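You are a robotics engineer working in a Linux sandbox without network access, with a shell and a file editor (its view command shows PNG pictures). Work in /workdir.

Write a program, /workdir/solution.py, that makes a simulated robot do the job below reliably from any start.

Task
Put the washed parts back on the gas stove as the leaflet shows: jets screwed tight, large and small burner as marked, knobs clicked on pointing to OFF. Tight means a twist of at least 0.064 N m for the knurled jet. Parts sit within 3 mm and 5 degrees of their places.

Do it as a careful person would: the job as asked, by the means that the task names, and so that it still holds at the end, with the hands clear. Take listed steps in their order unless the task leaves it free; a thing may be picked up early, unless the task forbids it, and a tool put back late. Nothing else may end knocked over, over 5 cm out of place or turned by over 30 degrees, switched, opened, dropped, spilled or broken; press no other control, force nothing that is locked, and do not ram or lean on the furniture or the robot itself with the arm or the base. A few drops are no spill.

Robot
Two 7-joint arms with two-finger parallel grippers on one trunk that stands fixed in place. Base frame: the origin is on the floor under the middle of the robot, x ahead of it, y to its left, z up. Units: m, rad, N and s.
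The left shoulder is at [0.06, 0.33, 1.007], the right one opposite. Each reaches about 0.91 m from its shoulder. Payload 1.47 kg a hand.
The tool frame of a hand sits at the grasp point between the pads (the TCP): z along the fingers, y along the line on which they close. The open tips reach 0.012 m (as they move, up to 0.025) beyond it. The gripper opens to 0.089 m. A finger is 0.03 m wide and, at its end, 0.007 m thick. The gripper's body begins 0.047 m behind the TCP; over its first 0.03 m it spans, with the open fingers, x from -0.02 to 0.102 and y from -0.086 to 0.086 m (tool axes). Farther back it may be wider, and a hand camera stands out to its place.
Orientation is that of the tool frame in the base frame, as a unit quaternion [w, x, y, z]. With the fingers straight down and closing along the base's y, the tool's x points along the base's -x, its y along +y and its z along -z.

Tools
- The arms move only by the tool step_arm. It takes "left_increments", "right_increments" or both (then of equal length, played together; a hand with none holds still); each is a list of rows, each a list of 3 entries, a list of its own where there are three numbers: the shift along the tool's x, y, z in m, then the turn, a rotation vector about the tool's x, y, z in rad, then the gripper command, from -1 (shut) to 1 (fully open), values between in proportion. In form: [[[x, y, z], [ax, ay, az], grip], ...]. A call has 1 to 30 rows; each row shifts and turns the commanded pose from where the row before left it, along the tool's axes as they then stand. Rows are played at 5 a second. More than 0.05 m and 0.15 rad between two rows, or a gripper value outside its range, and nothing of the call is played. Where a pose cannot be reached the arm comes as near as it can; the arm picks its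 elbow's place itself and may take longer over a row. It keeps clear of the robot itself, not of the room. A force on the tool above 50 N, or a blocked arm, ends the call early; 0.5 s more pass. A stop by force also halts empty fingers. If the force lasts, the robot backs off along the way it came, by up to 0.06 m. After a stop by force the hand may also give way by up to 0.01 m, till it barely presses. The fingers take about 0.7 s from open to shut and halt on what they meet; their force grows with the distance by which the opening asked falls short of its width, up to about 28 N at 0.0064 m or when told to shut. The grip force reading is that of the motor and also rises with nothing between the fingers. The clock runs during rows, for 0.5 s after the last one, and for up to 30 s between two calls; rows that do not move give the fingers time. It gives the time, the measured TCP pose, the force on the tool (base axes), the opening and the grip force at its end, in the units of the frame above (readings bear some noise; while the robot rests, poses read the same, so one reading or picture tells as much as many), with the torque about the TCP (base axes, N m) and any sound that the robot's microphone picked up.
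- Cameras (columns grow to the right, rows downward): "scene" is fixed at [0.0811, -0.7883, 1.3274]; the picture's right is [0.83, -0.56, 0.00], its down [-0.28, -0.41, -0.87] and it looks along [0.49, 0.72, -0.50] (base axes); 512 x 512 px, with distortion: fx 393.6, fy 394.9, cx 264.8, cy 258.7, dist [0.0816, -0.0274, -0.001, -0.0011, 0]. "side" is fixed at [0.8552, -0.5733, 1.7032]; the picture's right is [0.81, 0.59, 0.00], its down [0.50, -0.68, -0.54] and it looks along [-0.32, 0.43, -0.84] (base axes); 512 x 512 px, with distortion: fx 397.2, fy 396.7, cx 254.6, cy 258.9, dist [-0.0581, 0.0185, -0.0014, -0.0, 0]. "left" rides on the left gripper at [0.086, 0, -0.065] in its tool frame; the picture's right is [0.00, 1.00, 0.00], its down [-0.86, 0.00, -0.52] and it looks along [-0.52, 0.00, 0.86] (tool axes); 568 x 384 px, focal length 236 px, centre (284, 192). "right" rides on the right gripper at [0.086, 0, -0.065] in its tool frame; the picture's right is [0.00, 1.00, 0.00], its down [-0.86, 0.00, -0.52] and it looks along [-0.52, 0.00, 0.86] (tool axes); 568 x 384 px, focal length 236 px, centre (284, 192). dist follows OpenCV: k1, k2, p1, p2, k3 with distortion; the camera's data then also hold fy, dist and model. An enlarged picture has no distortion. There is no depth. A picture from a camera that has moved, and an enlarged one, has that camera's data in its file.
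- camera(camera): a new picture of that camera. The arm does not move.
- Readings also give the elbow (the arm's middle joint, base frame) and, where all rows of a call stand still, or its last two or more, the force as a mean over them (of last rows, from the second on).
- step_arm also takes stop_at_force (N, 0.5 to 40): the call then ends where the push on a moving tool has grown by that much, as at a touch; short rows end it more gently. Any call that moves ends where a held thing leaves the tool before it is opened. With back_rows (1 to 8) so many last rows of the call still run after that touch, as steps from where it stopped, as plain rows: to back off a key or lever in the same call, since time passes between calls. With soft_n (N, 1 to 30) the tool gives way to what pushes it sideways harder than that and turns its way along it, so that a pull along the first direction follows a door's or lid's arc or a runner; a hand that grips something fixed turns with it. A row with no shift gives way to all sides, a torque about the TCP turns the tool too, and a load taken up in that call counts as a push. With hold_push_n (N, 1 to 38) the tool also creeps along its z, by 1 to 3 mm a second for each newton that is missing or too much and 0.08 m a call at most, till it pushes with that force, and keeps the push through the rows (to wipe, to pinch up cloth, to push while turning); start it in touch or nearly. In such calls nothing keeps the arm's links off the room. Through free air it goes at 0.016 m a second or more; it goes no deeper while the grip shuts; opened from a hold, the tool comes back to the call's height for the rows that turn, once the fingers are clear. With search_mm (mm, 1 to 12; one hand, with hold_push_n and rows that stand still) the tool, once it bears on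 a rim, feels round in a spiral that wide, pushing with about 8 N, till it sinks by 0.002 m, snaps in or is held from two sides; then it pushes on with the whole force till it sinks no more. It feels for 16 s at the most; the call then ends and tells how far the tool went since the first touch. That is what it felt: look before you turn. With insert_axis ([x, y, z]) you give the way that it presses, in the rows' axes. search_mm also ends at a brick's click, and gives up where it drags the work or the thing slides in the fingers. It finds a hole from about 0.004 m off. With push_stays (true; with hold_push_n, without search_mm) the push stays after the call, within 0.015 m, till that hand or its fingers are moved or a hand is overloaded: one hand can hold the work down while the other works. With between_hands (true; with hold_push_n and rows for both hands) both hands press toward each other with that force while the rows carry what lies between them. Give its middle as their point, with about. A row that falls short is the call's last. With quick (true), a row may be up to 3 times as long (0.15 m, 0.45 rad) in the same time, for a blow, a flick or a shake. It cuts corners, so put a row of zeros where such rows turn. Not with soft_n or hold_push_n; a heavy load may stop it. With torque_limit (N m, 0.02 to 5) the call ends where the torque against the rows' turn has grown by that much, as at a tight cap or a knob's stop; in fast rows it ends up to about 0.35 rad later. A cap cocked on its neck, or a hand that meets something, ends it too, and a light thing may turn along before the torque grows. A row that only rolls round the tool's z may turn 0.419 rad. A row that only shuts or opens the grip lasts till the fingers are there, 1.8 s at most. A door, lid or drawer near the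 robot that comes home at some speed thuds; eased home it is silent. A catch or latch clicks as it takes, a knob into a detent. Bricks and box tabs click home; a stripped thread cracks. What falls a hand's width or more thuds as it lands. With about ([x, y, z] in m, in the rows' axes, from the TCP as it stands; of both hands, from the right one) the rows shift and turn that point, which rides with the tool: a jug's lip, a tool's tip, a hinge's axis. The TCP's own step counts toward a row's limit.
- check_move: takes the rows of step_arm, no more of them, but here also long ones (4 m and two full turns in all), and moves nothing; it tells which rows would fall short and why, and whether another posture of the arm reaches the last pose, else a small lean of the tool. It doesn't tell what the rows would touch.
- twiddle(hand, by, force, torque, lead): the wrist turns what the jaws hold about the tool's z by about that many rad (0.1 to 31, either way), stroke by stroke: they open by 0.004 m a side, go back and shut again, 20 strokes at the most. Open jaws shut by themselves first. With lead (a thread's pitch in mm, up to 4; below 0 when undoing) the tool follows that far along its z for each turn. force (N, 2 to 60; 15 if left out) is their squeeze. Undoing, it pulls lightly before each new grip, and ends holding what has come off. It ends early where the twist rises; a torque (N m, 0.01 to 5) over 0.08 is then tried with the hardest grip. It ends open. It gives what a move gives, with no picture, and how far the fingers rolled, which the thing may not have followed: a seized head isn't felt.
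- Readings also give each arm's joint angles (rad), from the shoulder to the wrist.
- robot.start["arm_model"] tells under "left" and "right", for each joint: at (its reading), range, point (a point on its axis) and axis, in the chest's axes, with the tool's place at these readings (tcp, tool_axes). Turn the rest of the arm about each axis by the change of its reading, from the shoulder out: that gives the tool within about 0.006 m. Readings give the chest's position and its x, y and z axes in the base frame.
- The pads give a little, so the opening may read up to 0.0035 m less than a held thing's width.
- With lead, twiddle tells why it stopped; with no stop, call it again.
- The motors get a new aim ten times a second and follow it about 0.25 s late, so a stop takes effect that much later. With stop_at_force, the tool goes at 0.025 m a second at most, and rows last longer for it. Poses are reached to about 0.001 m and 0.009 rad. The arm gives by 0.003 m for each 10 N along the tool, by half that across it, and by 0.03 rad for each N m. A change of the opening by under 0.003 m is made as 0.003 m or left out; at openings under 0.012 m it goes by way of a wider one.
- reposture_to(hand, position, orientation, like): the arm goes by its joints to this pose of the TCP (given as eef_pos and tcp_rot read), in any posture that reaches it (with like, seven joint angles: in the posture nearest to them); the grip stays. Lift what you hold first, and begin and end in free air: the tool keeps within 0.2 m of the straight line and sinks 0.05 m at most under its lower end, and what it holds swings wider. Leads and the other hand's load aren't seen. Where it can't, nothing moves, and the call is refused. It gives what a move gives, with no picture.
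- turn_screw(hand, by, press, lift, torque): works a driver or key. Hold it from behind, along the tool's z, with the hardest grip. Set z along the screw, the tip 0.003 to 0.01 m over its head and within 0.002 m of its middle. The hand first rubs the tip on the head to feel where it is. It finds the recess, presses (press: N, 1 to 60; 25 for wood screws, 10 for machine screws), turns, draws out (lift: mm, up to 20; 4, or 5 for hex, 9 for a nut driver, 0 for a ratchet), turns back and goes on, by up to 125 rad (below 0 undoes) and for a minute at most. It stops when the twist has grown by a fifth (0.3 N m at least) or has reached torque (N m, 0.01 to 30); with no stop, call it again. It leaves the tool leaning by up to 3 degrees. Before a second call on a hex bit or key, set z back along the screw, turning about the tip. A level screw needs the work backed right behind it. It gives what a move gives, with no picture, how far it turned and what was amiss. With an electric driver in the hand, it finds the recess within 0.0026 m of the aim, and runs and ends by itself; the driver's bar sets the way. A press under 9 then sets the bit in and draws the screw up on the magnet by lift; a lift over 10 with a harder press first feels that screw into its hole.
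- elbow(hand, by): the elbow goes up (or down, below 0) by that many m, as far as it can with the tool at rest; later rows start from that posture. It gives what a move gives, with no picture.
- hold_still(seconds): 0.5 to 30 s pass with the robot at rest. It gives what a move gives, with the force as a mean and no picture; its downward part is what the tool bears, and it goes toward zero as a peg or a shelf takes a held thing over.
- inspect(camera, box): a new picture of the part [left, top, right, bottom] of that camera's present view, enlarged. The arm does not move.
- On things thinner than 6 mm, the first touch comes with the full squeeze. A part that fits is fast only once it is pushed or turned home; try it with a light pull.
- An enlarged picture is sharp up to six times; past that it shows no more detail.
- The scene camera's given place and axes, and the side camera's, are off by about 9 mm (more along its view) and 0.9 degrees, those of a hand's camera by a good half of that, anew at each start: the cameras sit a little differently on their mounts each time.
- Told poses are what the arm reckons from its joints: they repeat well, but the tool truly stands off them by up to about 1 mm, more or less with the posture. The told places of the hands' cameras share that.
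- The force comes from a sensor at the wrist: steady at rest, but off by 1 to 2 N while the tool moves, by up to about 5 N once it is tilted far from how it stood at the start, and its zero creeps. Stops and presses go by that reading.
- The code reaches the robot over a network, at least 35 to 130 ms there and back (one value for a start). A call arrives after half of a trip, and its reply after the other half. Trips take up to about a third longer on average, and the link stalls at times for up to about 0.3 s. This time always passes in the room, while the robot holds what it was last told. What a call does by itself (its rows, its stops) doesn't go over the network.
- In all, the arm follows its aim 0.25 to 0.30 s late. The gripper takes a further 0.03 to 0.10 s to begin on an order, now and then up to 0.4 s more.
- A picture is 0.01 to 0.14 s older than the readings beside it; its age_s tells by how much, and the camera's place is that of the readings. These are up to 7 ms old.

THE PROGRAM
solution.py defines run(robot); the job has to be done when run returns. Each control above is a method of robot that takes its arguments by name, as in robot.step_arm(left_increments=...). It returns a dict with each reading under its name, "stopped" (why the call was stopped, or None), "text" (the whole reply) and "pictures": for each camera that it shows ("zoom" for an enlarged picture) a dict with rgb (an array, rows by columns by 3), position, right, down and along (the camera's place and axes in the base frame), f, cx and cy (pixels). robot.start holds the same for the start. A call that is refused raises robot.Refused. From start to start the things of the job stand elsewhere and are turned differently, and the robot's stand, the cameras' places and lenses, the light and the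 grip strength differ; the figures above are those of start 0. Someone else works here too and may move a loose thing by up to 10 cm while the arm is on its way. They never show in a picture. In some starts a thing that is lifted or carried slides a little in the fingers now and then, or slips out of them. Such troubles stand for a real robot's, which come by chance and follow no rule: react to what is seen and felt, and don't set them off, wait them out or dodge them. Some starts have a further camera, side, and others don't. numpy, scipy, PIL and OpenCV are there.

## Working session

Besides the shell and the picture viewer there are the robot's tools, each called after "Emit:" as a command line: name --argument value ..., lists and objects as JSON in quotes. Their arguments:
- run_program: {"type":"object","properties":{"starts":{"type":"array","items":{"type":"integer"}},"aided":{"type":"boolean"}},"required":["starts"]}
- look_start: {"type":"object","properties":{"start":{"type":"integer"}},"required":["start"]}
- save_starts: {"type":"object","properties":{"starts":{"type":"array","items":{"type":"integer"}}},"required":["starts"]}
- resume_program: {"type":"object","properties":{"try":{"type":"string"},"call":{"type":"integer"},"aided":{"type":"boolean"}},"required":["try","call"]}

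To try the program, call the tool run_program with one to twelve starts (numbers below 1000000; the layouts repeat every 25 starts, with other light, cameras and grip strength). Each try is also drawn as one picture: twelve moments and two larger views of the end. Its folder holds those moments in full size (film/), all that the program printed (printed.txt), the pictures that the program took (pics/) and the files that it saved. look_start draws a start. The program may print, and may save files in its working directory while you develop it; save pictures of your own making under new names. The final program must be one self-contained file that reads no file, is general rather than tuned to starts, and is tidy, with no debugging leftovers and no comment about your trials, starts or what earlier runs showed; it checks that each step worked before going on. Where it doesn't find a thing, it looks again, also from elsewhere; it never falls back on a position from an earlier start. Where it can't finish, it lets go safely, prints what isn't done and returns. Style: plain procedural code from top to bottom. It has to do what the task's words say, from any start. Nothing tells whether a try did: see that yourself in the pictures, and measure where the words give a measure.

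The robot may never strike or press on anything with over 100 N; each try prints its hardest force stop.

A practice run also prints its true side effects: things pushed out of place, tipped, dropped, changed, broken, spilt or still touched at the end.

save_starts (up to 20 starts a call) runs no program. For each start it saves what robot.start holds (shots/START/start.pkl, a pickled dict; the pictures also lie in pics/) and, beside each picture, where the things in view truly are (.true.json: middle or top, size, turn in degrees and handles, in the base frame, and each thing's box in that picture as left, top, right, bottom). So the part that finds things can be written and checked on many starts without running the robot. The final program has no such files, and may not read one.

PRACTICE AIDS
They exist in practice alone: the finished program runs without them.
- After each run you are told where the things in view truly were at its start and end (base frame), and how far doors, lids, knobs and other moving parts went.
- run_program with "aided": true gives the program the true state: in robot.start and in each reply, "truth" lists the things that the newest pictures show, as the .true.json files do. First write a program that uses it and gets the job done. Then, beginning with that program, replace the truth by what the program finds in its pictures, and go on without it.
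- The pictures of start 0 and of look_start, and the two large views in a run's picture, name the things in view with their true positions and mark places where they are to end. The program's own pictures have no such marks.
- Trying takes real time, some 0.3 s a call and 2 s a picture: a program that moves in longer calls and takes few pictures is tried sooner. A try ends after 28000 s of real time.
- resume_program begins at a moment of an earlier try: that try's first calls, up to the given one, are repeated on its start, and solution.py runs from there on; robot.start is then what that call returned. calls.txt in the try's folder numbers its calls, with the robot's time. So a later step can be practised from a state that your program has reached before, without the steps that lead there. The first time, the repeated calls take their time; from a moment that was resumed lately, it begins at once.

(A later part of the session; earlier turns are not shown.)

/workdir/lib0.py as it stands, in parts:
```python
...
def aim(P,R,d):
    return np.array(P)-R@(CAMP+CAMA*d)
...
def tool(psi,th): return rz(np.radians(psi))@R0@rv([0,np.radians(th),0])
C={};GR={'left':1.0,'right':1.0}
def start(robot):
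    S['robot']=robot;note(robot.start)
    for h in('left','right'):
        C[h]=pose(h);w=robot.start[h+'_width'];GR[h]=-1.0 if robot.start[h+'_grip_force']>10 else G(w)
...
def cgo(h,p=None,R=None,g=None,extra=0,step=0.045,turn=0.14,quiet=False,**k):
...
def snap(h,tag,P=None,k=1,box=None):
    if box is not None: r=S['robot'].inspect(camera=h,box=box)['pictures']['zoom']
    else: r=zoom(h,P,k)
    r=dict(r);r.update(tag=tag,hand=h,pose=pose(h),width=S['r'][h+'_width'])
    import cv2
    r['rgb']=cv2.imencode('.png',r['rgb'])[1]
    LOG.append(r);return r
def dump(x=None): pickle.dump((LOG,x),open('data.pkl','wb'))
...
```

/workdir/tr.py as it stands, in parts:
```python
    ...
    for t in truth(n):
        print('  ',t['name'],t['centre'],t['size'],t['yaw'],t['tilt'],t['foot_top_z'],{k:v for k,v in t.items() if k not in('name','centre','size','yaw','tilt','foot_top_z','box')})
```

Emit:
run_program --starts '[0,1,3,4,8,11]' --aided true

```text
start 0: the program ran to its end; ended at 160 s after 164 calls; force stops 0; side effects: none; picture: runs/007_start0/film.png
truly, at the start (base frame, m): gas stove middle [0.669, -0.01, 0.787], turned -90.0 degrees; drip dish middle [0.485, 0.286, 0.756], turned -108.0 degrees; large burner base middle [0.739, -0.453, 0.767], turned 43.0 degrees; large flame ring middle [0.623, 0.416, 0.755], turned -150.0 degrees; large burner cap middle [0.53, -0.44, 0.756], turned -90.0 degrees; pan support middle [0.715, 0.285, 0.782], turned -90.0 degrees; drip dish middle [0.504, -0.304, 0.756], turned 81.0 degrees; small burner base middle [0.754, 0.41, 0.767], turned 26.0 degrees; small flame ring middle [0.624, -0.435, 0.755], turned 1.0 degrees; small burner cap middle [0.46, 0.42, 0.756], turned -176.0 degrees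; pan support middle [0.715, -0.305, 0.782], turned -90.0 degrees; knurled jet middle [0.517, 0.151, 0.759], turned 71.0 degrees; gas knob middle [0.444, 0.031, 0.757], turned 43.0 degrees; knurled jet middle [0.464, 0.141, 0.759], turned 3.0 degrees; gas knob middle [0.466, -0.146, 0.761], turned -114.0 degrees
truly, at the end (base frame, m): gas stove middle [0.669, -0.01, 0.787], turned -90.0 degrees; drip dish middle [0.485, 0.286, 0.756], turned -108.0 degrees; large burner base middle [0.739, -0.453, 0.767], turned 43.0 degrees; large flame ring middle [0.623, 0.416, 0.755], turned -150.0 degrees; large burner cap middle [0.53, -0.44, 0.756], turned -90.0 degrees; pan support middle [0.715, 0.285, 0.782], turned -90.0 degrees; drip dish middle [0.504, -0.304, 0.756], turned 81.0 degrees; small burner base middle [0.754, 0.41, 0.767], turned 26.0 degrees; small flame ring middle [0.624, -0.435, 0.755], turned 1.0 degrees; small burner cap middle [0.46, 0.42, 0.756], turned -176.0 degrees; pan support middle [0.715, -0.305, 0.782], turned -90.0 degrees; knurled jet middle [0.517, 0.151, 0.759], turned 71.0 degrees; gas knob middle [0.444, 0.031, 0.757], turned 43.0 degrees; knurled jet middle [0.464, 0.141, 0.759], turned 3.0 degrees; gas knob middle [0.466, -0.146, 0.761], turned -114.0 degrees

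start 1: the program ran to its end; ended at 159 s after 166 calls; force stops 0; side effects: none; picture: runs/007_start1/film.png
truly, at the start (base frame, m): gas stove middle [0.718, -0.068, 0.787], turned -90.0 degrees; drip dish middle [0.583, 0.222, 0.756], turned -90.0 degrees; large burner base middle [0.795, -0.498, 0.767], turned -90.0 degrees; large flame ring middle [0.659, 0.363, 0.755], turned 152.0 degrees; large burner cap middle [0.607, -0.487, 0.756], turned -43.0 degrees; pan support middle [0.889, 0.258, 0.779], turned -93.0 degrees; drip dish middle [0.584, -0.358, 0.756], turned -90.0 degrees; small burner base middle [0.767, 0.384, 0.767], turned -70.0 degrees; small flame ring middle [0.721, -0.501, 0.755], turned 110.0 degrees; small burner cap middle [0.529, 0.356, 0.756], turned 129.0 degrees; pan support middle [0.764, -0.363, 0.782], turned -90.0 degrees; knurled jet middle [0.493, -0.076, 0.749], turned -101.0 degrees; gas knob middle [0.516, 0.07, 0.761], turned -96.0 degrees; knurled jet middle [0.561, 0.027, 0.759], turned 44.0 degrees; gas knob middle [0.492, -0.151, 0.757], turned -99.0 degrees
truly, at the end (base frame, m): gas stove middle [0.718, -0.068, 0.787], turned -90.0 degrees; drip dish middle [0.583, 0.222, 0.756], turned -90.0 degrees; large burner base middle [0.795, -0.498, 0.767], turned -90.0 degrees; large flame ring middle [0.659, 0.363, 0.755], turned 152.0 degrees; large burner cap middle [0.607, -0.487, 0.756], turned -43.0 degrees; pan support middle [0.889, 0.258, 0.779], turned -93.0 degrees; drip dish middle [0.584, -0.358, 0.756], turned -90.0 degrees; small burner base middle [0.767, 0.384, 0.767], turned -70.0 degrees; small flame ring middle [0.721, -0.501, 0.755], turned 110.0 degrees; small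 burner cap middle [0.529, 0.356, 0.756], turned 129.0 degrees; pan support middle [0.764, -0.363, 0.782], turned -90.0 degrees; knurled jet middle [0.493, -0.076, 0.749], turned -101.0 degrees; gas knob middle [0.516, 0.07, 0.761], turned -96.0 degrees; knurled jet middle [0.561, 0.027, 0.759], turned 44.0 degrees; gas knob middle [0.492, -0.151, 0.757], turned -99.0 degrees

start 3: the program ran to its end; ended at 181 s after 166 calls; force stops 0; side effects: none; picture: runs/007_start3/film.png
truly, at the start (base frame, m): gas stove middle [0.719, -0.11, 0.787], turned -90.0 degrees; drip dish middle [0.585, 0.18, 0.756], turned -90.0 degrees; large burner base middle [0.759, -0.531, 0.767], turned -80.0 degrees; large flame ring middle [0.669, 0.319, 0.755], turned -148.0 degrees; large burner cap middle [0.537, -0.543, 0.756], turned -29.0 degrees; pan support middle [0.765, 0.185, 0.782], turned -90.0 degrees; drip dish middle [0.585, -0.4, 0.756], turned -90.0 degrees; small burner base middle [0.849, 0.334, 0.767], turned -136.0 degrees; small flame ring middle [0.68, -0.533, 0.755], turned 54.0 degrees; small burner cap middle [0.495, 0.31, 0.752], turned -107.0 degrees; pan support middle [0.765, -0.405, 0.782], turned -90.0 degrees; knurled jet middle [0.495, -0.152, 0.749], turned -116.0 degrees; gas knob middle [0.495, 0.074, 0.757], turned 9.0 degrees; knurled jet middle [0.558, -0.243, 0.759], turned 96.0 degrees; gas knob middle [0.539, -0.195, 0.761], turned 102.0 degrees; draining board middle [0.68, -0.11, 0.748], turned -90.0 degrees
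truly, at the end (base frame, m): gas stove middle [0.719, -0.11, 0.787], turned -90.0 degrees; drip dish middle [0.585, 0.18, 0.756], turned -90.0 degrees; large burner base middle [0.759, -0.531, 0.767], turned -80.0 degrees; large flame ring middle [0.669, 0.319, 0.755], turned -148.0 degrees; large burner cap middle [0.537, -0.543, 0.756], turned -29.0 degrees; pan support middle [0.765, 0.185, 0.782], turned -90.0 degrees; drip dish middle [0.585, -0.4, 0.756], turned -90.0 degrees; small burner base middle [0.849, 0.334, 0.767], turned -136.0 degrees; small flame ring middle [0.68, -0.533, 0.755], turned 54.0 degrees; small burner cap middle [0.495, 0.31, 0.752], turned -107.0 degrees; pan support middle [0.765, -0.405, 0.782], turned -90.0 degrees; knurled jet middle [0.495, -0.152, 0.749], turned -116.0 degrees; gas knob middle [0.495, 0.074, 0.757], turned 9.0 degrees; knurled jet middle [0.558, -0.243, 0.759], turned 96.0 degrees; gas knob middle [0.539, -0.195, 0.761], turned 102.0 degrees

start 4: the program ran to its end; ended at 177 s after 166 calls; force stops 0; side effects: none; picture: runs/007_start4/film.png
truly, at the start (base frame, m): gas stove middle [0.669, -0.06, 0.787], turned -90.0 degrees; drip dish middle [0.535, 0.23, 0.756], turned -90.0 degrees; large burner base middle [0.797, -0.511, 0.767], turned -156.0 degrees; large flame ring middle [0.451, 0.394, 0.754], turned 98.0 degrees; large burner cap middle [0.544, -0.475, 0.756], turned 131.0 degrees; pan support middle [0.715, 0.235, 0.782], turned -90.0 degrees; drip dish middle [0.535, -0.35, 0.756], turned -90.0 degrees; small burner base middle [0.777, 0.376, 0.767], turned 80.0 degrees; small flame ring middle [0.441, -0.481, 0.751], turned -89.0 degrees; small burner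 cap middle [0.643, 0.377, 0.756], turned 60.0 degrees; pan support middle [0.715, -0.355, 0.782], turned -90.0 degrees; knurled jet middle [0.502, -0.137, 0.759], turned -128.0 degrees; gas knob middle [0.489, 0.126, 0.761], turned -89.0 degrees; knurled jet middle [0.463, -0.071, 0.759], turned 20.0 degrees; gas knob middle [0.487, -0.243, 0.761], turned 66.0 degrees; draining board middle [0.63, -0.06, 0.748], turned -90.0 degrees
truly, at the end (base frame, m): gas stove middle [0.669, -0.06, 0.787], turned -90.0 degrees; drip dish middle [0.535, 0.23, 0.756], turned -90.0 degrees; large burner base middle [0.797, -0.511, 0.767], turned -156.0 degrees; large flame ring middle [0.451, 0.394, 0.754], turned 98.0 degrees; large burner cap middle [0.544, -0.475, 0.756], turned 131.0 degrees; pan support middle [0.715, 0.235, 0.782], turned -90.0 degrees; drip dish middle [0.535, -0.35, 0.756], turned -90.0 degrees; small burner base middle [0.777, 0.376, 0.767], turned 80.0 degrees; small flame ring middle [0.441, -0.481, 0.751], turned -89.0 degrees; small burner cap middle [0.643, 0.377, 0.756], turned 60.0 degrees; pan support middle [0.715, -0.355, 0.782], turned -90.0 degrees; knurled jet middle [0.502, -0.137, 0.759], turned -128.0 degrees; gas knob middle [0.489, 0.126, 0.761], turned -89.0 degrees; knurled jet middle [0.463, -0.071, 0.759], turned 20.0 degrees; gas knob middle [0.487, -0.243, 0.761], turned 66.0 degrees

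start 8: the program ran to its end; ended at 167 s after 166 calls; force stops 0; side effects: none; picture: runs/007_start8/film.png
truly, at the start (base frame, m): gas stove middle [0.719, -0.06, 0.787], turned -90.0 degrees; drip dish middle [0.585, 0.23, 0.756], turned -90.0 degrees; large burner base middle [0.795, -0.49, 0.767], turned -90.0 degrees; large flame ring middle [0.695, 0.385, 0.755], turned -61.0 degrees; large burner cap middle [0.563, -0.5, 0.756], turned 138.0 degrees; pan support middle [0.765, 0.235, 0.782], turned -90.0 degrees; drip dish middle [0.585, -0.35, 0.756], turned -90.0 degrees; small burner base middle [0.836, 0.365, 0.767], turned 77.0 degrees; small flame ring middle [0.721, -0.492, 0.755], turned -90.0 degrees; small burner cap middle [0.58, 0.394, 0.756], turned 99.0 degrees; pan support middle [0.765, -0.355, 0.782], turned -90.0 degrees; knurled jet middle [0.534, -0.197, 0.759], turned -88.0 degrees; gas knob middle [0.506, 0.106, 0.761], turned 13.0 degrees; knurled jet middle [0.487, -0.242, 0.747], turned 94.0 degrees; gas knob middle [0.53, -0.139, 0.761], turned -162.0 degrees; draining board middle [0.68, -0.06, 0.748], turned -90.0 degrees
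truly, at the end (base frame, m): gas stove middle [0.719, -0.06, 0.787], turned -90.0 degrees; drip dish middle [0.585, 0.23, 0.756], turned -90.0 degrees; large burner base middle [0.795, -0.49, 0.767], turned -90.0 degrees; large flame ring middle [0.695, 0.385, 0.755], turned -61.0 degrees; large burner cap middle [0.563, -0.5, 0.756], turned 138.0 degrees; pan support middle [0.765, 0.235, 0.782], turned -90.0 degrees; drip dish middle [0.585, -0.35, 0.756], turned -90.0 degrees; small burner base middle [0.836, 0.365, 0.767], turned 77.0 degrees; small flame ring middle [0.721, -0.492, 0.755], turned -90.0 degrees; small burner cap middle [0.58, 0.394, 0.756], turned 99.0 degrees; pan support middle [0.765, -0.355, 0.782], turned -90.0 degrees; knurled jet middle [0.534, -0.197, 0.759], turned -88.0 degrees; gas knob middle [0.506, 0.106, 0.761], turned 13.0 degrees; knurled jet middle [0.487, -0.242, 0.747], turned 94.0 degrees; gas knob middle [0.53, -0.139, 0.761], turned -162.0 degrees

start 11: the program ran to its end; ended at 169 s after 164 calls; force stops 0; side effects: none; picture: runs/007_start11/film.png
truly, at the start (base frame, m): gas stove middle [0.616, -0.047, 0.787], turned -90.0 degrees; drip dish middle [0.482, 0.243, 0.756], turned -90.0 degrees; large burner base middle [0.737, -0.478, 0.767], turned -145.0 degrees; large flame ring middle [0.588, 0.383, 0.755], turned -90.0 degrees; large burner cap middle [0.406, -0.483, 0.756], turned 104.0 degrees; pan support middle [0.662, 0.248, 0.782], turned -90.0 degrees; drip dish middle [0.455, -0.336, 0.756], turned -89.0 degrees; small burner base middle [0.673, 0.393, 0.767], turned 158.0 degrees; small flame ring middle [0.604, -0.5, 0.755], turned -176.0 degrees; small burner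 cap middle [0.504, 0.371, 0.756], turned 1.0 degrees; pan support middle [0.686, -0.336, 0.782], turned 98.0 degrees; knurled jet middle [0.408, 0.106, 0.759], turned 109.0 degrees; gas knob middle [0.412, 0.039, 0.761], turned 19.0 degrees; knurled jet middle [0.37, -0.22, 0.749], turned -101.0 degrees; gas knob middle [0.394, -0.143, 0.758], turned -64.0 degrees; draining board middle [0.577, -0.047, 0.748], turned -90.0 degrees
truly, at the end (base frame, m): gas stove middle [0.616, -0.047, 0.787], turned -90.0 degrees; drip dish middle [0.482, 0.243, 0.756], turned -90.0 degrees; large burner base middle [0.737, -0.478, 0.767], turned -145.0 degrees; large flame ring middle [0.588, 0.383, 0.755], turned -90.0 degrees; large burner cap middle [0.406, -0.483, 0.756], turned 104.0 degrees; pan support middle [0.662, 0.248, 0.782], turned -90.0 degrees; drip dish middle [0.455, -0.336, 0.756], turned -89.0 degrees; small burner base middle [0.673, 0.393, 0.767], turned 158.0 degrees; small flame ring middle [0.604, -0.5, 0.755], turned -176.0 degrees; small burner cap middle [0.504, 0.371, 0.756], turned 1.0 degrees; pan support middle [0.686, -0.336, 0.782], turned 98.0 degrees; knurled jet middle [0.408, 0.106, 0.759], turned 109.0 degrees; gas knob middle [0.412, 0.039, 0.761], turned 19.0 degrees; knurled jet middle [0.37, -0.22, 0.749], turned -101.0 degrees; gas knob middle [0.394, -0.143, 0.758], turned -64.0 degrees; cross handle middle [0.665, 0.545, 0.748], turned -70.0 degrees
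```

```bash
cd /workdir; df -h . | tail -1; cat > dv.py <<'E'
import pickle,cv2,numpy as np
def load(run):
    L,T=pickle.load(open(f'runs/{run}/data.pkl','rb'))
    for p in L: p['rgb']=cv2.imdecode(p['rgb'],1)
    return L,T
def sheet(ims,cols,scale=1.0,out='pics/m.png'):
    ims=[cv2.resize(i,None,fx=scale,fy=scale,interpolation=cv2.INTER_AREA if scale<1 else cv2.INTER_CUBIC) for i in ims]
    h=max(i.shape[0] for i in ims);w=max(i.shape[1] for i in ims)
    M=np.zeros((h*((len(ims)+cols-1)//cols),w*cols,3),np.uint8)
    for k,i in enumerate(ims): M[k//cols*h:k//cols*h+i.shape[0],k%cols*w:k%cols*w+i.shape[1]]=i
    cv2.imwrite(out,M[...,::-1])
E
python3 - <<'E'
from dv import *
L,T=load('007_start4')
L2,T=load('007_start8')
sheet([p['rgb'] for p in L if p['tag']=='survey'][:4]+[p['rgb'] for p in L if p['tag']=='survey2']+[p['rgb'] for p in L2 if p['tag']=='survey2'],4,0.7)
E
```

```text
/dev/vda        252G  1.7G   80G   3% /
```

View /workdir/pics/m.png

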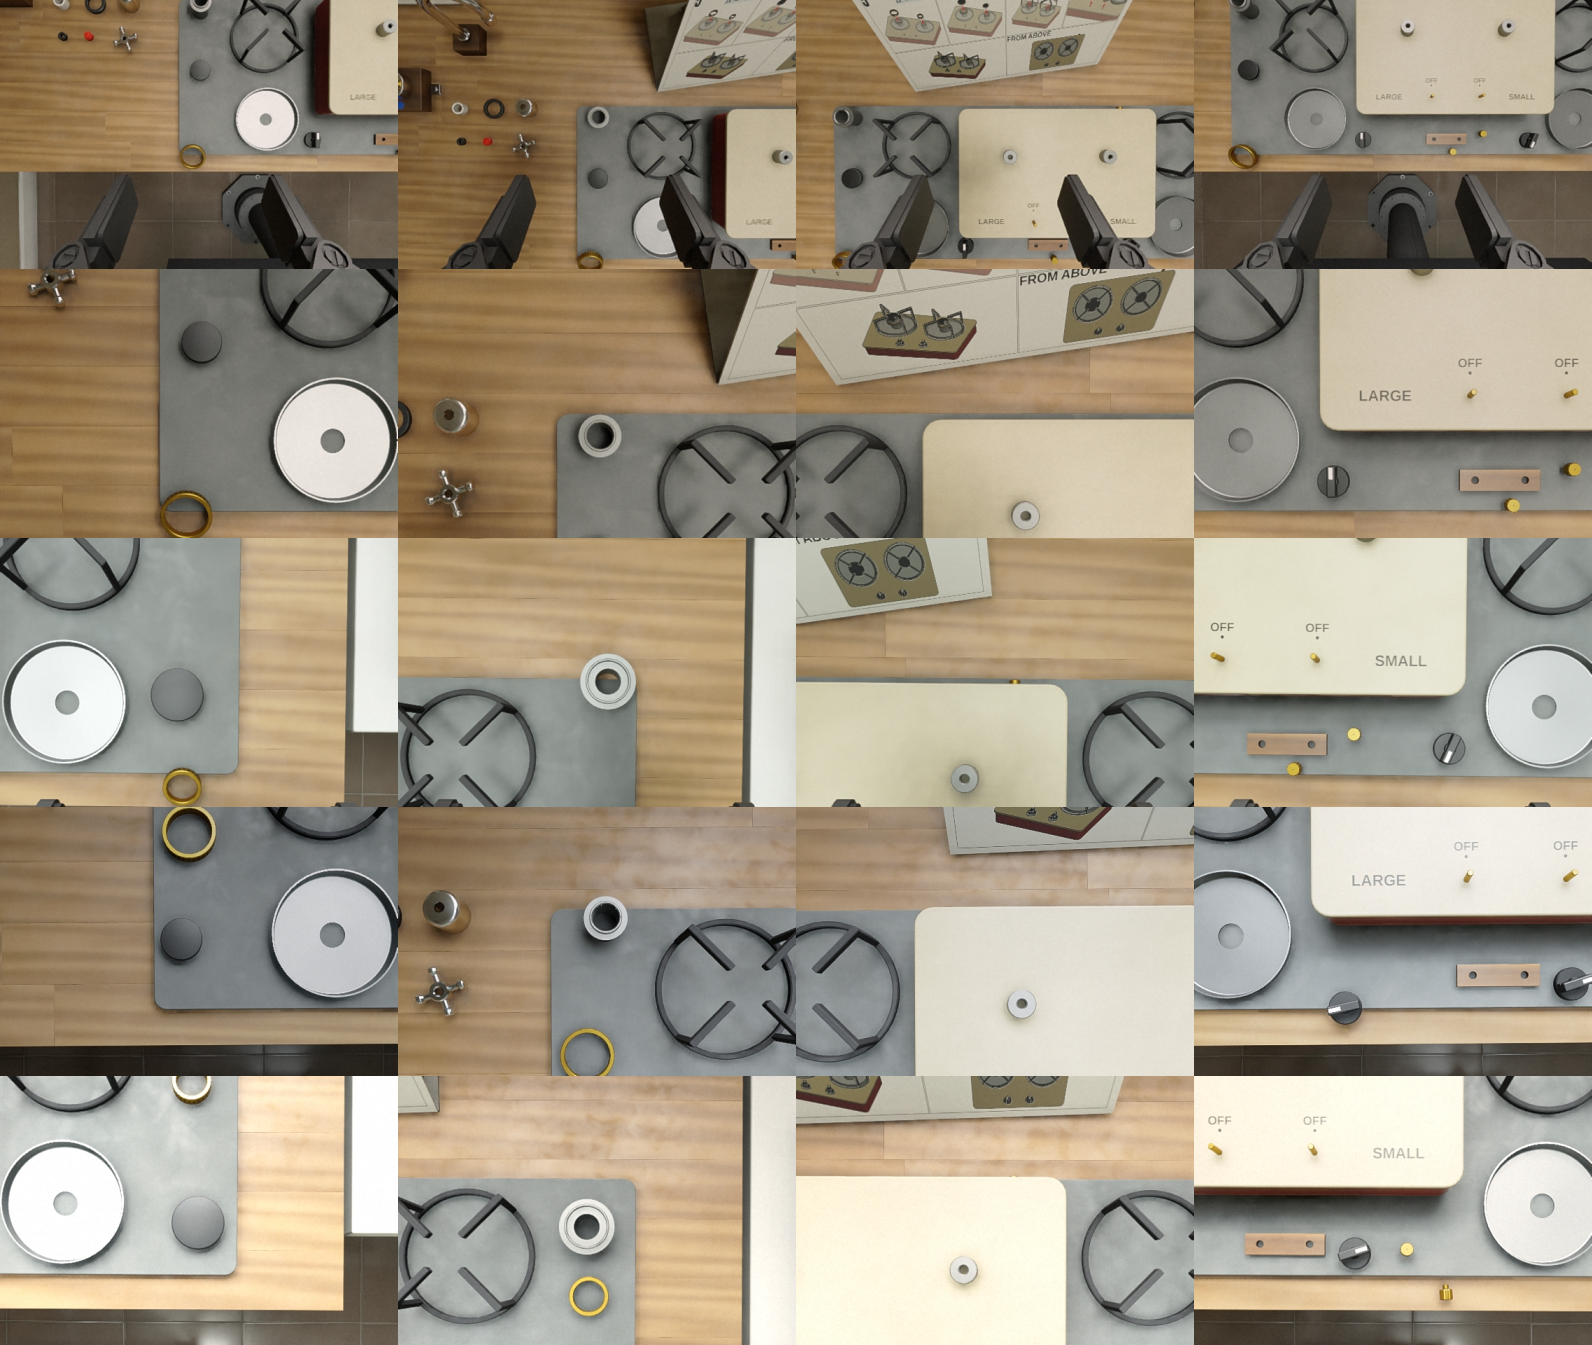

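```bash
cd /workdir; python3 - <<'E'
from dv import *
ims=[]
for run in('007_start3','007_start8'):
    L,T=load(run)
    ims+=[p['rgb'] for p in L if '@' in p['tag']][:28]
sheet(ims,8,0.38)
L,T=load('007_start8')
sheet([p['rgb'] for p in L if p['tag'] in('stem0','post','fingers')],6,0.45,'pics/m2.png')
E
```

```text
(no output)
```

View /workdir/pics/m.png

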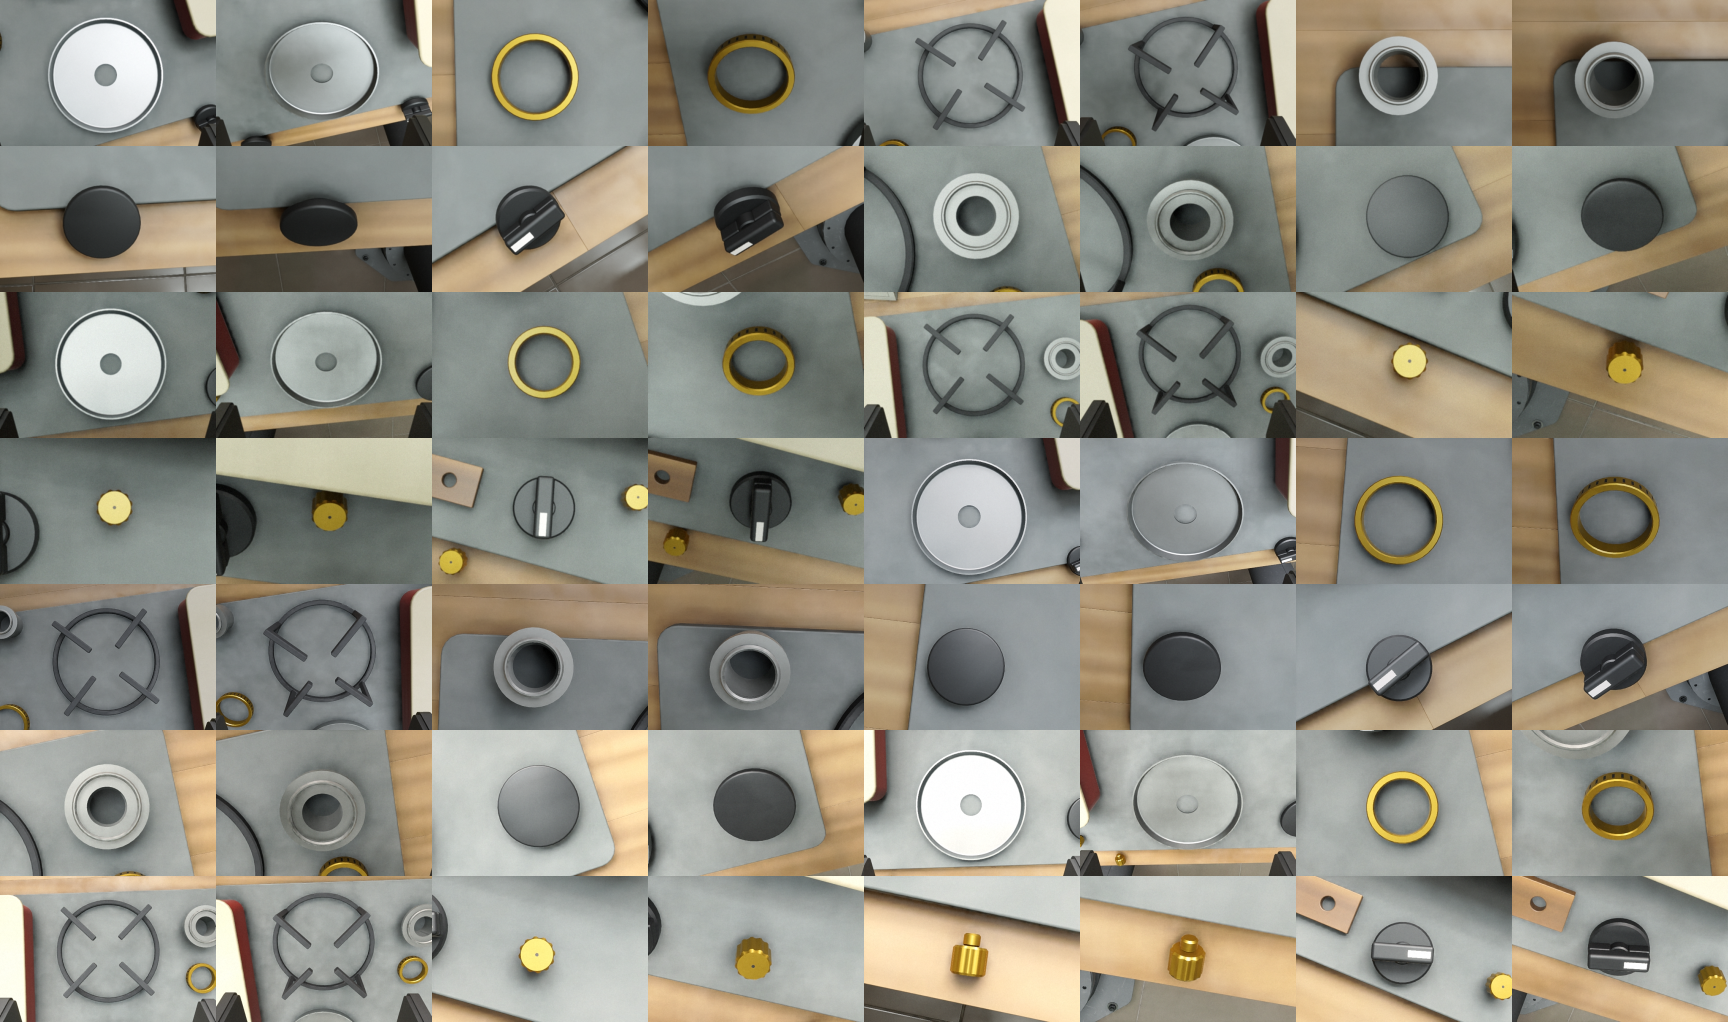

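View /workdir/pics/m2.png

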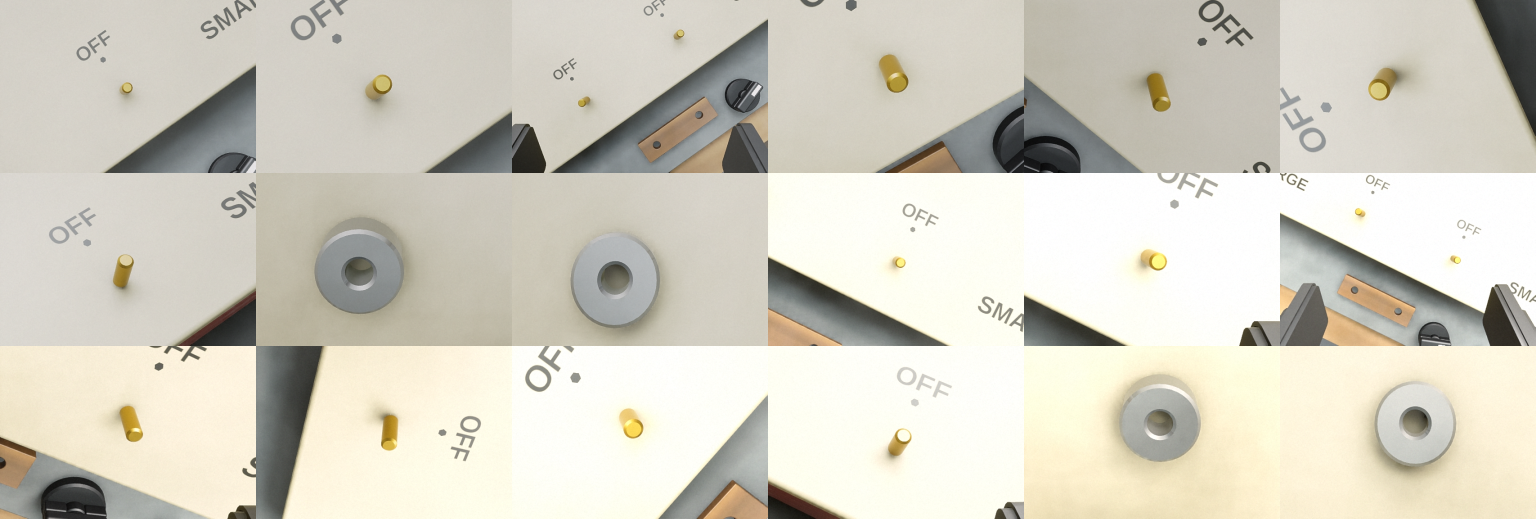

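```bash
cd /workdir
cat > v0.py <<'E'
import numpy as np, cv2
from scipy.spatial import cKDTree
from scipy.spatial.transform import Rotation
from scipy.optimize import least_squares
from dv import *
def rv(v): return Rotation.from_rotvec(v).as_matrix()
def mount(p,m):
    A=np.array([p['right'],p['down'],p['along']]);u,_,vt=np.linalg.svd(A);A=u@vt
    return p['position']+A.T@m[:3], rv(m[3:])@A
def proj(p,m,P):
    pos,A=mount(p,m);d=(np.asarray(P)-pos)@A.T
    return d[...,:2]/d[...,2:]*p['f']+[p['cx'],p['cy']]
def dot(p,P):
    uv=proj(p,np.zeros(6),P);d=np.linalg.norm(P-p['position']);s=p['f']/d*0.001
    g=p['rgb'].astype(np.float32).mean(2)
    ring=cv2.GaussianBlur(g,(0,0),2.2*s)-cv2.GaussianBlur(g,(0,0),1.0*s)
    bg=cv2.medianBlur(g.astype(np.uint8),int(5*s)*2+1).astype(np.float32);dk=bg-cv2.GaussianBlur(g,(0,0),1)
    n,lab,st,c=cv2.connectedComponentsWithStats((dk>8).astype(np.uint8))
    best=None
    for i in range(1,n):
        a=st[i,4]/s/s
        if 3<a<14 and max(st[i,2:4])<4.6*s and np.linalg.norm(c[i]-uv)<14*s and st[i,1]>0 and st[i,0]>0 and st[i,1]+st[i,3]<384:
            m=cv2.dilate((lab==i).astype(np.uint8),np.ones((5,5)))>0;w=np.clip(dk*m,0,None);w=np.clip(w/np.percentile(w[lab==i],50),0.3,0.7)-0.3;y,x=np.mgrid[:384,:568]
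            best=np.array([(w*x).sum(),(w*y).sum()])/w.sum()+0.5
    return best
if __name__=='__main__':
  M={}
  for run in (0,1,3,4,8,11):
    L,T=load(f'007_start{run}');c=np.array([t for t in T if t['name']=='gas stove'][0]['centre'])
    for h in('left','right'):
        G=[np.array([c[0]-0.077,c[1]+d,0.81]) for d in(-0.042,0.042)]
        obs=[(p,int(p['tag'][-1]),dot(p,G[int(p['tag'][-1])])) for p in L if p['hand']==h and p['tag'].startswith('stem')]
        obs=[o for o in obs if o[2] is not None]
        def res(x): return np.concatenate([(proj(p,x[:6],x[6+3*i:9+3*i])-uv)/p['f']*np.linalg.norm(G[i]-p['position'])*1e3 for p,i,uv in obs]+[x[:3]/0.004*0.2,x[3:6]/0.007*0.2])
        s=least_squares(res,np.r_[np.zeros(6),G[0],G[1]],x_scale=0.001)
        print(run,h,len(obs),'rms %.2f'%np.sqrt(np.mean(s.fun[:-6]**2)),np.round(s.x[:3]*1e3,1),np.round(np.degrees(s.x[3:6]),2),np.round((s.x[6:9]-[c[0],c[1],0.81])*1e3,1),np.round((s.x[9:]-[c[0],c[1],0.81])*1e3,1))
        M[run,h]=s.x
  pickle.dump(M,open('mounts.pkl','wb'))
E
python3 v0.py
```

```text
0 left 11 rms 0.18 [-2.6 -3.1 -2.5] [ 0.56 -0.65  0.05] [-74.3 -46.1  -1.6] [-74.3  45.8  -2. ]
0 right 11 rms 0.16 [-2.1 -0.6 -6.7] [ 0.38 -0.36 -0.06] [-74.6 -44.5  -1.8] [-74.7  47.1  -1.6]
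1 left 10 rms 0.09 [-0.1  0.4  3.6] [-0.05  0.02 -0.12] [-74.6 -45.4  -2.8] [-74.7  46.4  -2. ]
1 right 11 rms 0.19 [-4.5 -2.3 -2.2] [ 0.09 -0.42 -0.45] [-73.7 -45.   -3. ] [-73.4  46.9  -2.7]
3 left 11 rms 2.01 [ 2.1 -0.8 -0.1] [ 0.13 -0.35 -0.98] [-76.1 -45.3  -1.1] [-77.4  44.9   5. ]
3 right 10 rms 0.12 [-0.5  3.6 -4.2] [-0.15  0.39 -0.59] [-73.9 -46.9  -3.7] [-73.2  44.8  -3.3]
4 left 12 rms 0.10 [-0.7 -4.9 -4.2] [ 0.78 -0.08  0.22] [-74.3 -45.6  -2. ] [-74.7  46.8  -2.3]
4 right 11 rms 0.14 [ 0.1  0.4 -6.6] [ 0.66  0.12 -0.19] [-74.9 -44.9  -2. ] [-73.8  46.5  -2.1]
8 left 11 rms 0.15 [ 2.9 -3.3  7.5] [-0.27 -0.08  0.2 ] [-74.4 -45.3  -2.6] [-75.   47.1  -2.3]
8 right 12 rms 0.11 [ 1.  -2.  -2.5] [ 0.06 -0.04 -0.09] [-74.6 -43.6  -1.9] [-73.9  46.3  -2.1]
11 left 12 rms 0.08 [-1.8 -1.2  2.7] [-0.27  0.09  0.01] [-75.3 -47.2  -1.1] [-75.1  44.9  -1.4]
11 right 11 rms 0.13 [-3.6  0.8 -4.7] [-0.    0.13 -0.37] [-75.3 -46.5  -1.9] [-74.5  45.1  -1.8]
```

```bash
cd /workdir; sed -i 's/x_scale=0.001)/x_scale=0.001,loss="cauchy",f_scale=0.4)/' v0.py; python3 v0.py | sed -n 5p; cat > rh.py <<'E'
from v0 import *
M=pickle.load(open('mounts.pkl','rb'))
def prep(p):
    im=cv2.GaussianBlur(p['rgb'].astype(np.float32),(0,0),0.8)
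    p['gx']=cv2.Sobel(im,cv2.CV_32F,1,0)/8;p['gy']=cv2.Sobel(im,cv2.CV_32F,0,1)/8
def strength(p,m,c,r,h,a):
    r,h,a=np.broadcast_arrays(r,h,a);sh=r.shape
    P=np.stack([c[0]+r*np.cos(a),c[1]+r*np.sin(a),c[2]+h],-1).reshape(-1,sh[-1],3);Tn=np.stack([-np.sin(a),np.cos(a),0*a],-1).reshape(P.shape)
    uv=proj(p,m,P);t=proj(p,m,P+1e-4*Tn)-uv;t/=np.linalg.norm(t,axis=-1,keepdims=True)
    mp=(uv-0.5).astype(np.float32);gx=cv2.remap(p['gx'],mp,None,cv2.INTER_LINEAR);gy=cv2.remap(p['gy'],mp,None,cv2.INTER_LINEAR)
    g=np.linalg.norm(gx*t[...,1:]-gy*t[...,:1],axis=-1)-2*np.linalg.norm(gx*t[...,:1]+gy*t[...,1:],axis=-1)
    return np.clip(g,0,None).reshape(sh)
if __name__=='__main__':
  D={}
  for run in (0,1,3,4,8,11):
    L,T=load(f'007_start{run}');c=np.array([t for t in T if t['name']=='gas stove'][0]['centre'])
    for i,t in enumerate(T):
        V=[p for p in L if p['tag'].endswith(f'@{i}')]
        if V and t['tilt']==0: D.setdefault(t['name'],[]).append((V,M[run,V[0]['hand']][:6],np.array([*t['centre'][:2],t['foot_top_z'][0]]),t['size']))
    for h,s in(('left',1),('right',-1)):
        D.setdefault('post',[]).append(([p for p in L if p['tag']=='post' and p['hand']==h][::-1],M[run,h][:6],np.array([c[0]+0.026,c[1]+s*0.09,0.808]),[0.024,0.024,0.016]))
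  ims=[];a=np.linspace(0,2*np.pi,72,endpoint=False)
  for name,items in D.items():
    sz=items[0][3];R=min(sz[0]/2,0.07)+0.002;r0=0.04 if name in('pan support',) else 0
    H=sz[2] if name!='pan support' else 0.012
    rr=np.arange(r0,R,0.0001);hh=np.arange(-0.003,H+0.003,0.0002);tot=0
    for V,m,c,_ in items[:8]:
        for p in V: prep(p)
        best=(0,)
        for span,st in((0.003,0.0005),(0.0005,0.00017)):
            c0=c.copy()
            for dx in np.arange(-span,span+1e-6,st):
                for dy in np.arange(-span,span+1e-6,st):
                    cc=c0+[dx,dy,0];s=(np.sqrt(strength(V[0],m,cc,rr[::2,None],H*(0.5 if name=='pan support' else 0.9),a[None,::2])).mean(1)**4).sum()
                    if s>best[0]: best=(s,cc)
            c=best[1]
        tot=tot+np.sqrt(strength(V[1],m,c,rr[None,:,None],hh[:,None,None],a[None,None,::2])).mean(2)
    pk=(tot==cv2.dilate(tot,np.ones((7,7))))&(tot>0.45*tot.max())
    print(name,[(round(rr[j]*1e3,1),round(hh[i]*1e3,1),round(tot[i,j]/tot.max(),2)) for i,j in zip(*np.nonzero(pk))][:14].__repr__().replace('np.float64','').replace('np.float32',''))
E
python3 rh.py | sed 's/(\([-0-9.]*\))/\1/g'
```

```text
3 left 11 rms 2.59 [ 5.  -0.2 -1.2] [-0.19  0.32 -0.12] [-74.9 -45.6  -1.8] [-75.2  46.2  -1.9]Traceback (most recent call last):
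  File "/workdir/rh.py", line 37, in <module>
    tot=tot+np.sqrt(strength(V[1],m,c,rr[None,:,None],hh[:,None,None],a[None,None,::2])).mean(2)
                    ~~~~~~~~^^^^^^^^^^^^^^^^^^^^^^^^^^^^^^^^^^^^^^^^^^^^^^^^^^^^^^^^^^^
  File "/workdir/rh.py", line 10, in strength
    mp=(uv-0.5).astype(np.float32);gx=cv2.remap(p['gx'],mp,None,cv2.INTER_LINEAR);gy=cv2.remap(p['gy'],mp,None,cv2.INTER_LINEAR)
                                      ~~~~~~~~~^^^^^^^^^^^^^^^^^^^^^^^^^^^^^^^^^^
cv2.error: OpenCV(4.12.0) /io/opencv/modules/imgproc/src/imgwarp.cpp:1713: error: (-215:Assertion failed) dst.cols < SHRT_MAX && dst.rows < SHRT_MAX && src.cols < SHRT_MAX && src.rows < SHRT_MAX in function 'remap'
```

```bash
cd /workdir; sed -i 's/reshape(-1,sh\[-1\],3)/reshape(sh[0],-1,3)/' rh.py; python3 rh.py | sed 's/(\([-0-9.]*\))/\1/g'
```

```text
drip dish [(64.5, 1.4, 0.94), (13.9, 2.8, 0.84), (64.8, 2.8, 0.95), (63.6, 4.4, 1.0), (67.5, 11.0, 0.85), (66.3, 12.6, 0.84), (68.0, 12.8, 0.75)]
large burner base [(22.1, 23.2, 0.51), (23.0, 26.6, 0.6), (22.2, 27.4, 0.62), (21.6, 28.8, 0.69), (23.4, 28.8, 0.63), (13.6, 29.0, 1.0), (28.9, 29.4, 0.6), (20.8, 30.0, 0.78), (23.7, 31.2, 0.56), (21.4, 31.8, 0.72), (21.6, 33.0, 0.72), (22.3, 34.2, 0.67), (21.5, 35.2, 0.7)]
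large flame ring [(27.5, -3.0, 0.46), (24.6, -0.2, 0.71), (23.9, 1.0, 0.64), (29.6, 2.8, 0.74), (21.8, 4.2, 0.64), (27.2, 5.8, 0.78), (30.9, 7.0, 0.59), (24.2, 9.8, 0.99), (29.0, 10.0, 1.0), (28.3, 11.0, 0.9), (24.7, 11.2, 0.95), (25.8, 13.8, 0.59)]
large burner cap [(29.1, 9.6, 1.0)]
pan support [(69.0, 2.2, 1.0), (70.6, 4.2, 0.65), (69.3, 6.8, 0.71), (67.6, 9.4, 0.64)]
small burner base [(14.9, 28.2, 0.78), (14.7, 29.8, 0.87), (16.0, 29.8, 0.86), (22.0, 30.0, 0.84), (14.1, 31.4, 0.99), (16.4, 31.4, 0.84), (15.2, 31.6, 0.88), (14.5, 34.4, 1.0), (15.3, 35.2, 0.97)]
small flame ring [(17.4, -0.8, 0.61), (22.2, 1.6, 0.7), (14.7, 3.6, 0.58), (20.0, 4.6, 0.81), (23.9, 5.6, 0.55), (20.6, 5.8, 0.65), (17.3, 8.8, 1.0), (21.7, 9.2, 0.98), (18.8, 13.4, 0.58)]
small burner cap [(22.1, 4.8, 0.56), (23.3, 8.4, 0.87), (22.5, 10.0, 1.0)]
knurled jet [(0.0, 16.2, 0.49), (0.9, 17.2, 0.61), (6.6, 17.2, 1.0)]
gas knob [(19.0, 3.4, 1.0), (17.8, 5.8, 0.98), (17.0, 7.8, 0.82)]
post [(12.2, -2.6, 0.46), (12.6, -1.0, 0.46), (13.9, 1.4, 0.56), (13.7, 3.2, 0.63), (2.8, 5.0, 0.6), (13.4, 5.6, 0.65), (12.3, 7.0, 0.66), (3.6, 8.0, 0.73), (5.5, 8.4, 0.6), (12.6, 8.4, 0.71), (6.1, 10.8, 0.56), (11.4, 11.4, 0.64), (4.6, 11.6, 1.0), (12.8, 12.0, 0.89)]
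```

```bash
cd /workdir; cat > body.py <<'E'
def run(robot):
    start(robot)
    cgo('left',[0.5,0.3,1.1],tool(-90,0));cgo('right',[0.5,-0.3,1.0],tool(90,0))
    h='right';cgo(h,[0.5,-0.3,1.0],tool(0,0))
    def show(k,tip=0.02,off=[0,0,0],d=0.2):
        P=np.array([0.5,-0.05,1.0])
        cgo(h,[0.5,-0.2,1.0],tool(45,0),quiet=True)
        cgo(h,P-[0,tip,0],tool(90,90));P=P+off
        for th in(31.2,76):
            R=tool(-90,th);cgo('left',aim(P,R,d),R,quiet=True);snap('left','side',P,k)
        cgo('left',[0.5,0.3,1.1],tool(-90,31),quiet=True)
        cgo(h,[0.5,-0.2,1.0],tool(45,0),quiet=True)
    for name,P,w,z,psi,k,sh in [('knob',[0.421,-0.151],0.03,0.785,-40,6,dict(tip=0.024)),('dish',[0.445,-0.334+0.067],0.02,0.779,0,1.8,dict(off=[0.067,0,0],d=0.24)),('support',[0.665-0.035,-0.305+0.035],0.025,0.83,-45,1.5,dict(tip=0.08,off=[0,0.0,0.05],d=0.27))]:
        print(name)
        R=tool(psi,0)
        cgo(h,[*P,0.9],R,G(w),quiet=True);cgo(h,[*P,z+0.02],quiet=True);cgo(h,[*P,z],stop_at_force=4);cgo(h,g=-1,extra=2);q=C[h][0].copy()
        cgo(h,[*P,0.9]);snap(h,'hand',C[h][0]-[0,0,0.02],k*0.6)
        show(k,**sh)
        cgo(h,[*P,0.9],R,quiet=True);cgo(h,q+[0,0,0.02],quiet=True);cgo(h,q,stop_at_force=4);cgo(h,g=G(w),extra=2,quiet=True);cgo(h,[*P,0.9],quiet=True)
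    cgo(h,g=1,quiet=True);show(1.3,0.06)
    cgo(h,g=G(0.03),extra=3,quiet=True);show(1.3,0.06)
    cgo(h,[0.5,-0.3,1.0],tool(0,0),1,quiet=True)
    for P,psi,th,d in(([0.645,-0.1,0.816],0,90,0.2),([0.645,-0.1,0.816],0,31,0.15),([0.645,-0.1,0.816],0,65,0.16),([0.52,-0.056,0.816],20,90,0.2),([0.665,-0.305,0.79],0,80,0.27),([0.665,-0.305,0.79],45,80,0.27)):
        R=tool(psi,th);cgo(h,aim(P,R,d)*[1,1,0]+[0,0,1.0],R,quiet=True);cgo(h,aim(P,R,d),R);snap(h,'x',P,6 if d<0.25 else 2);cgo(h,C[h][0]*[1,1,0]+[0,0,1.0],quiet=True)
    dump()
E
cat lib0.py body.py > solution.py
```

```text
(no output)
```

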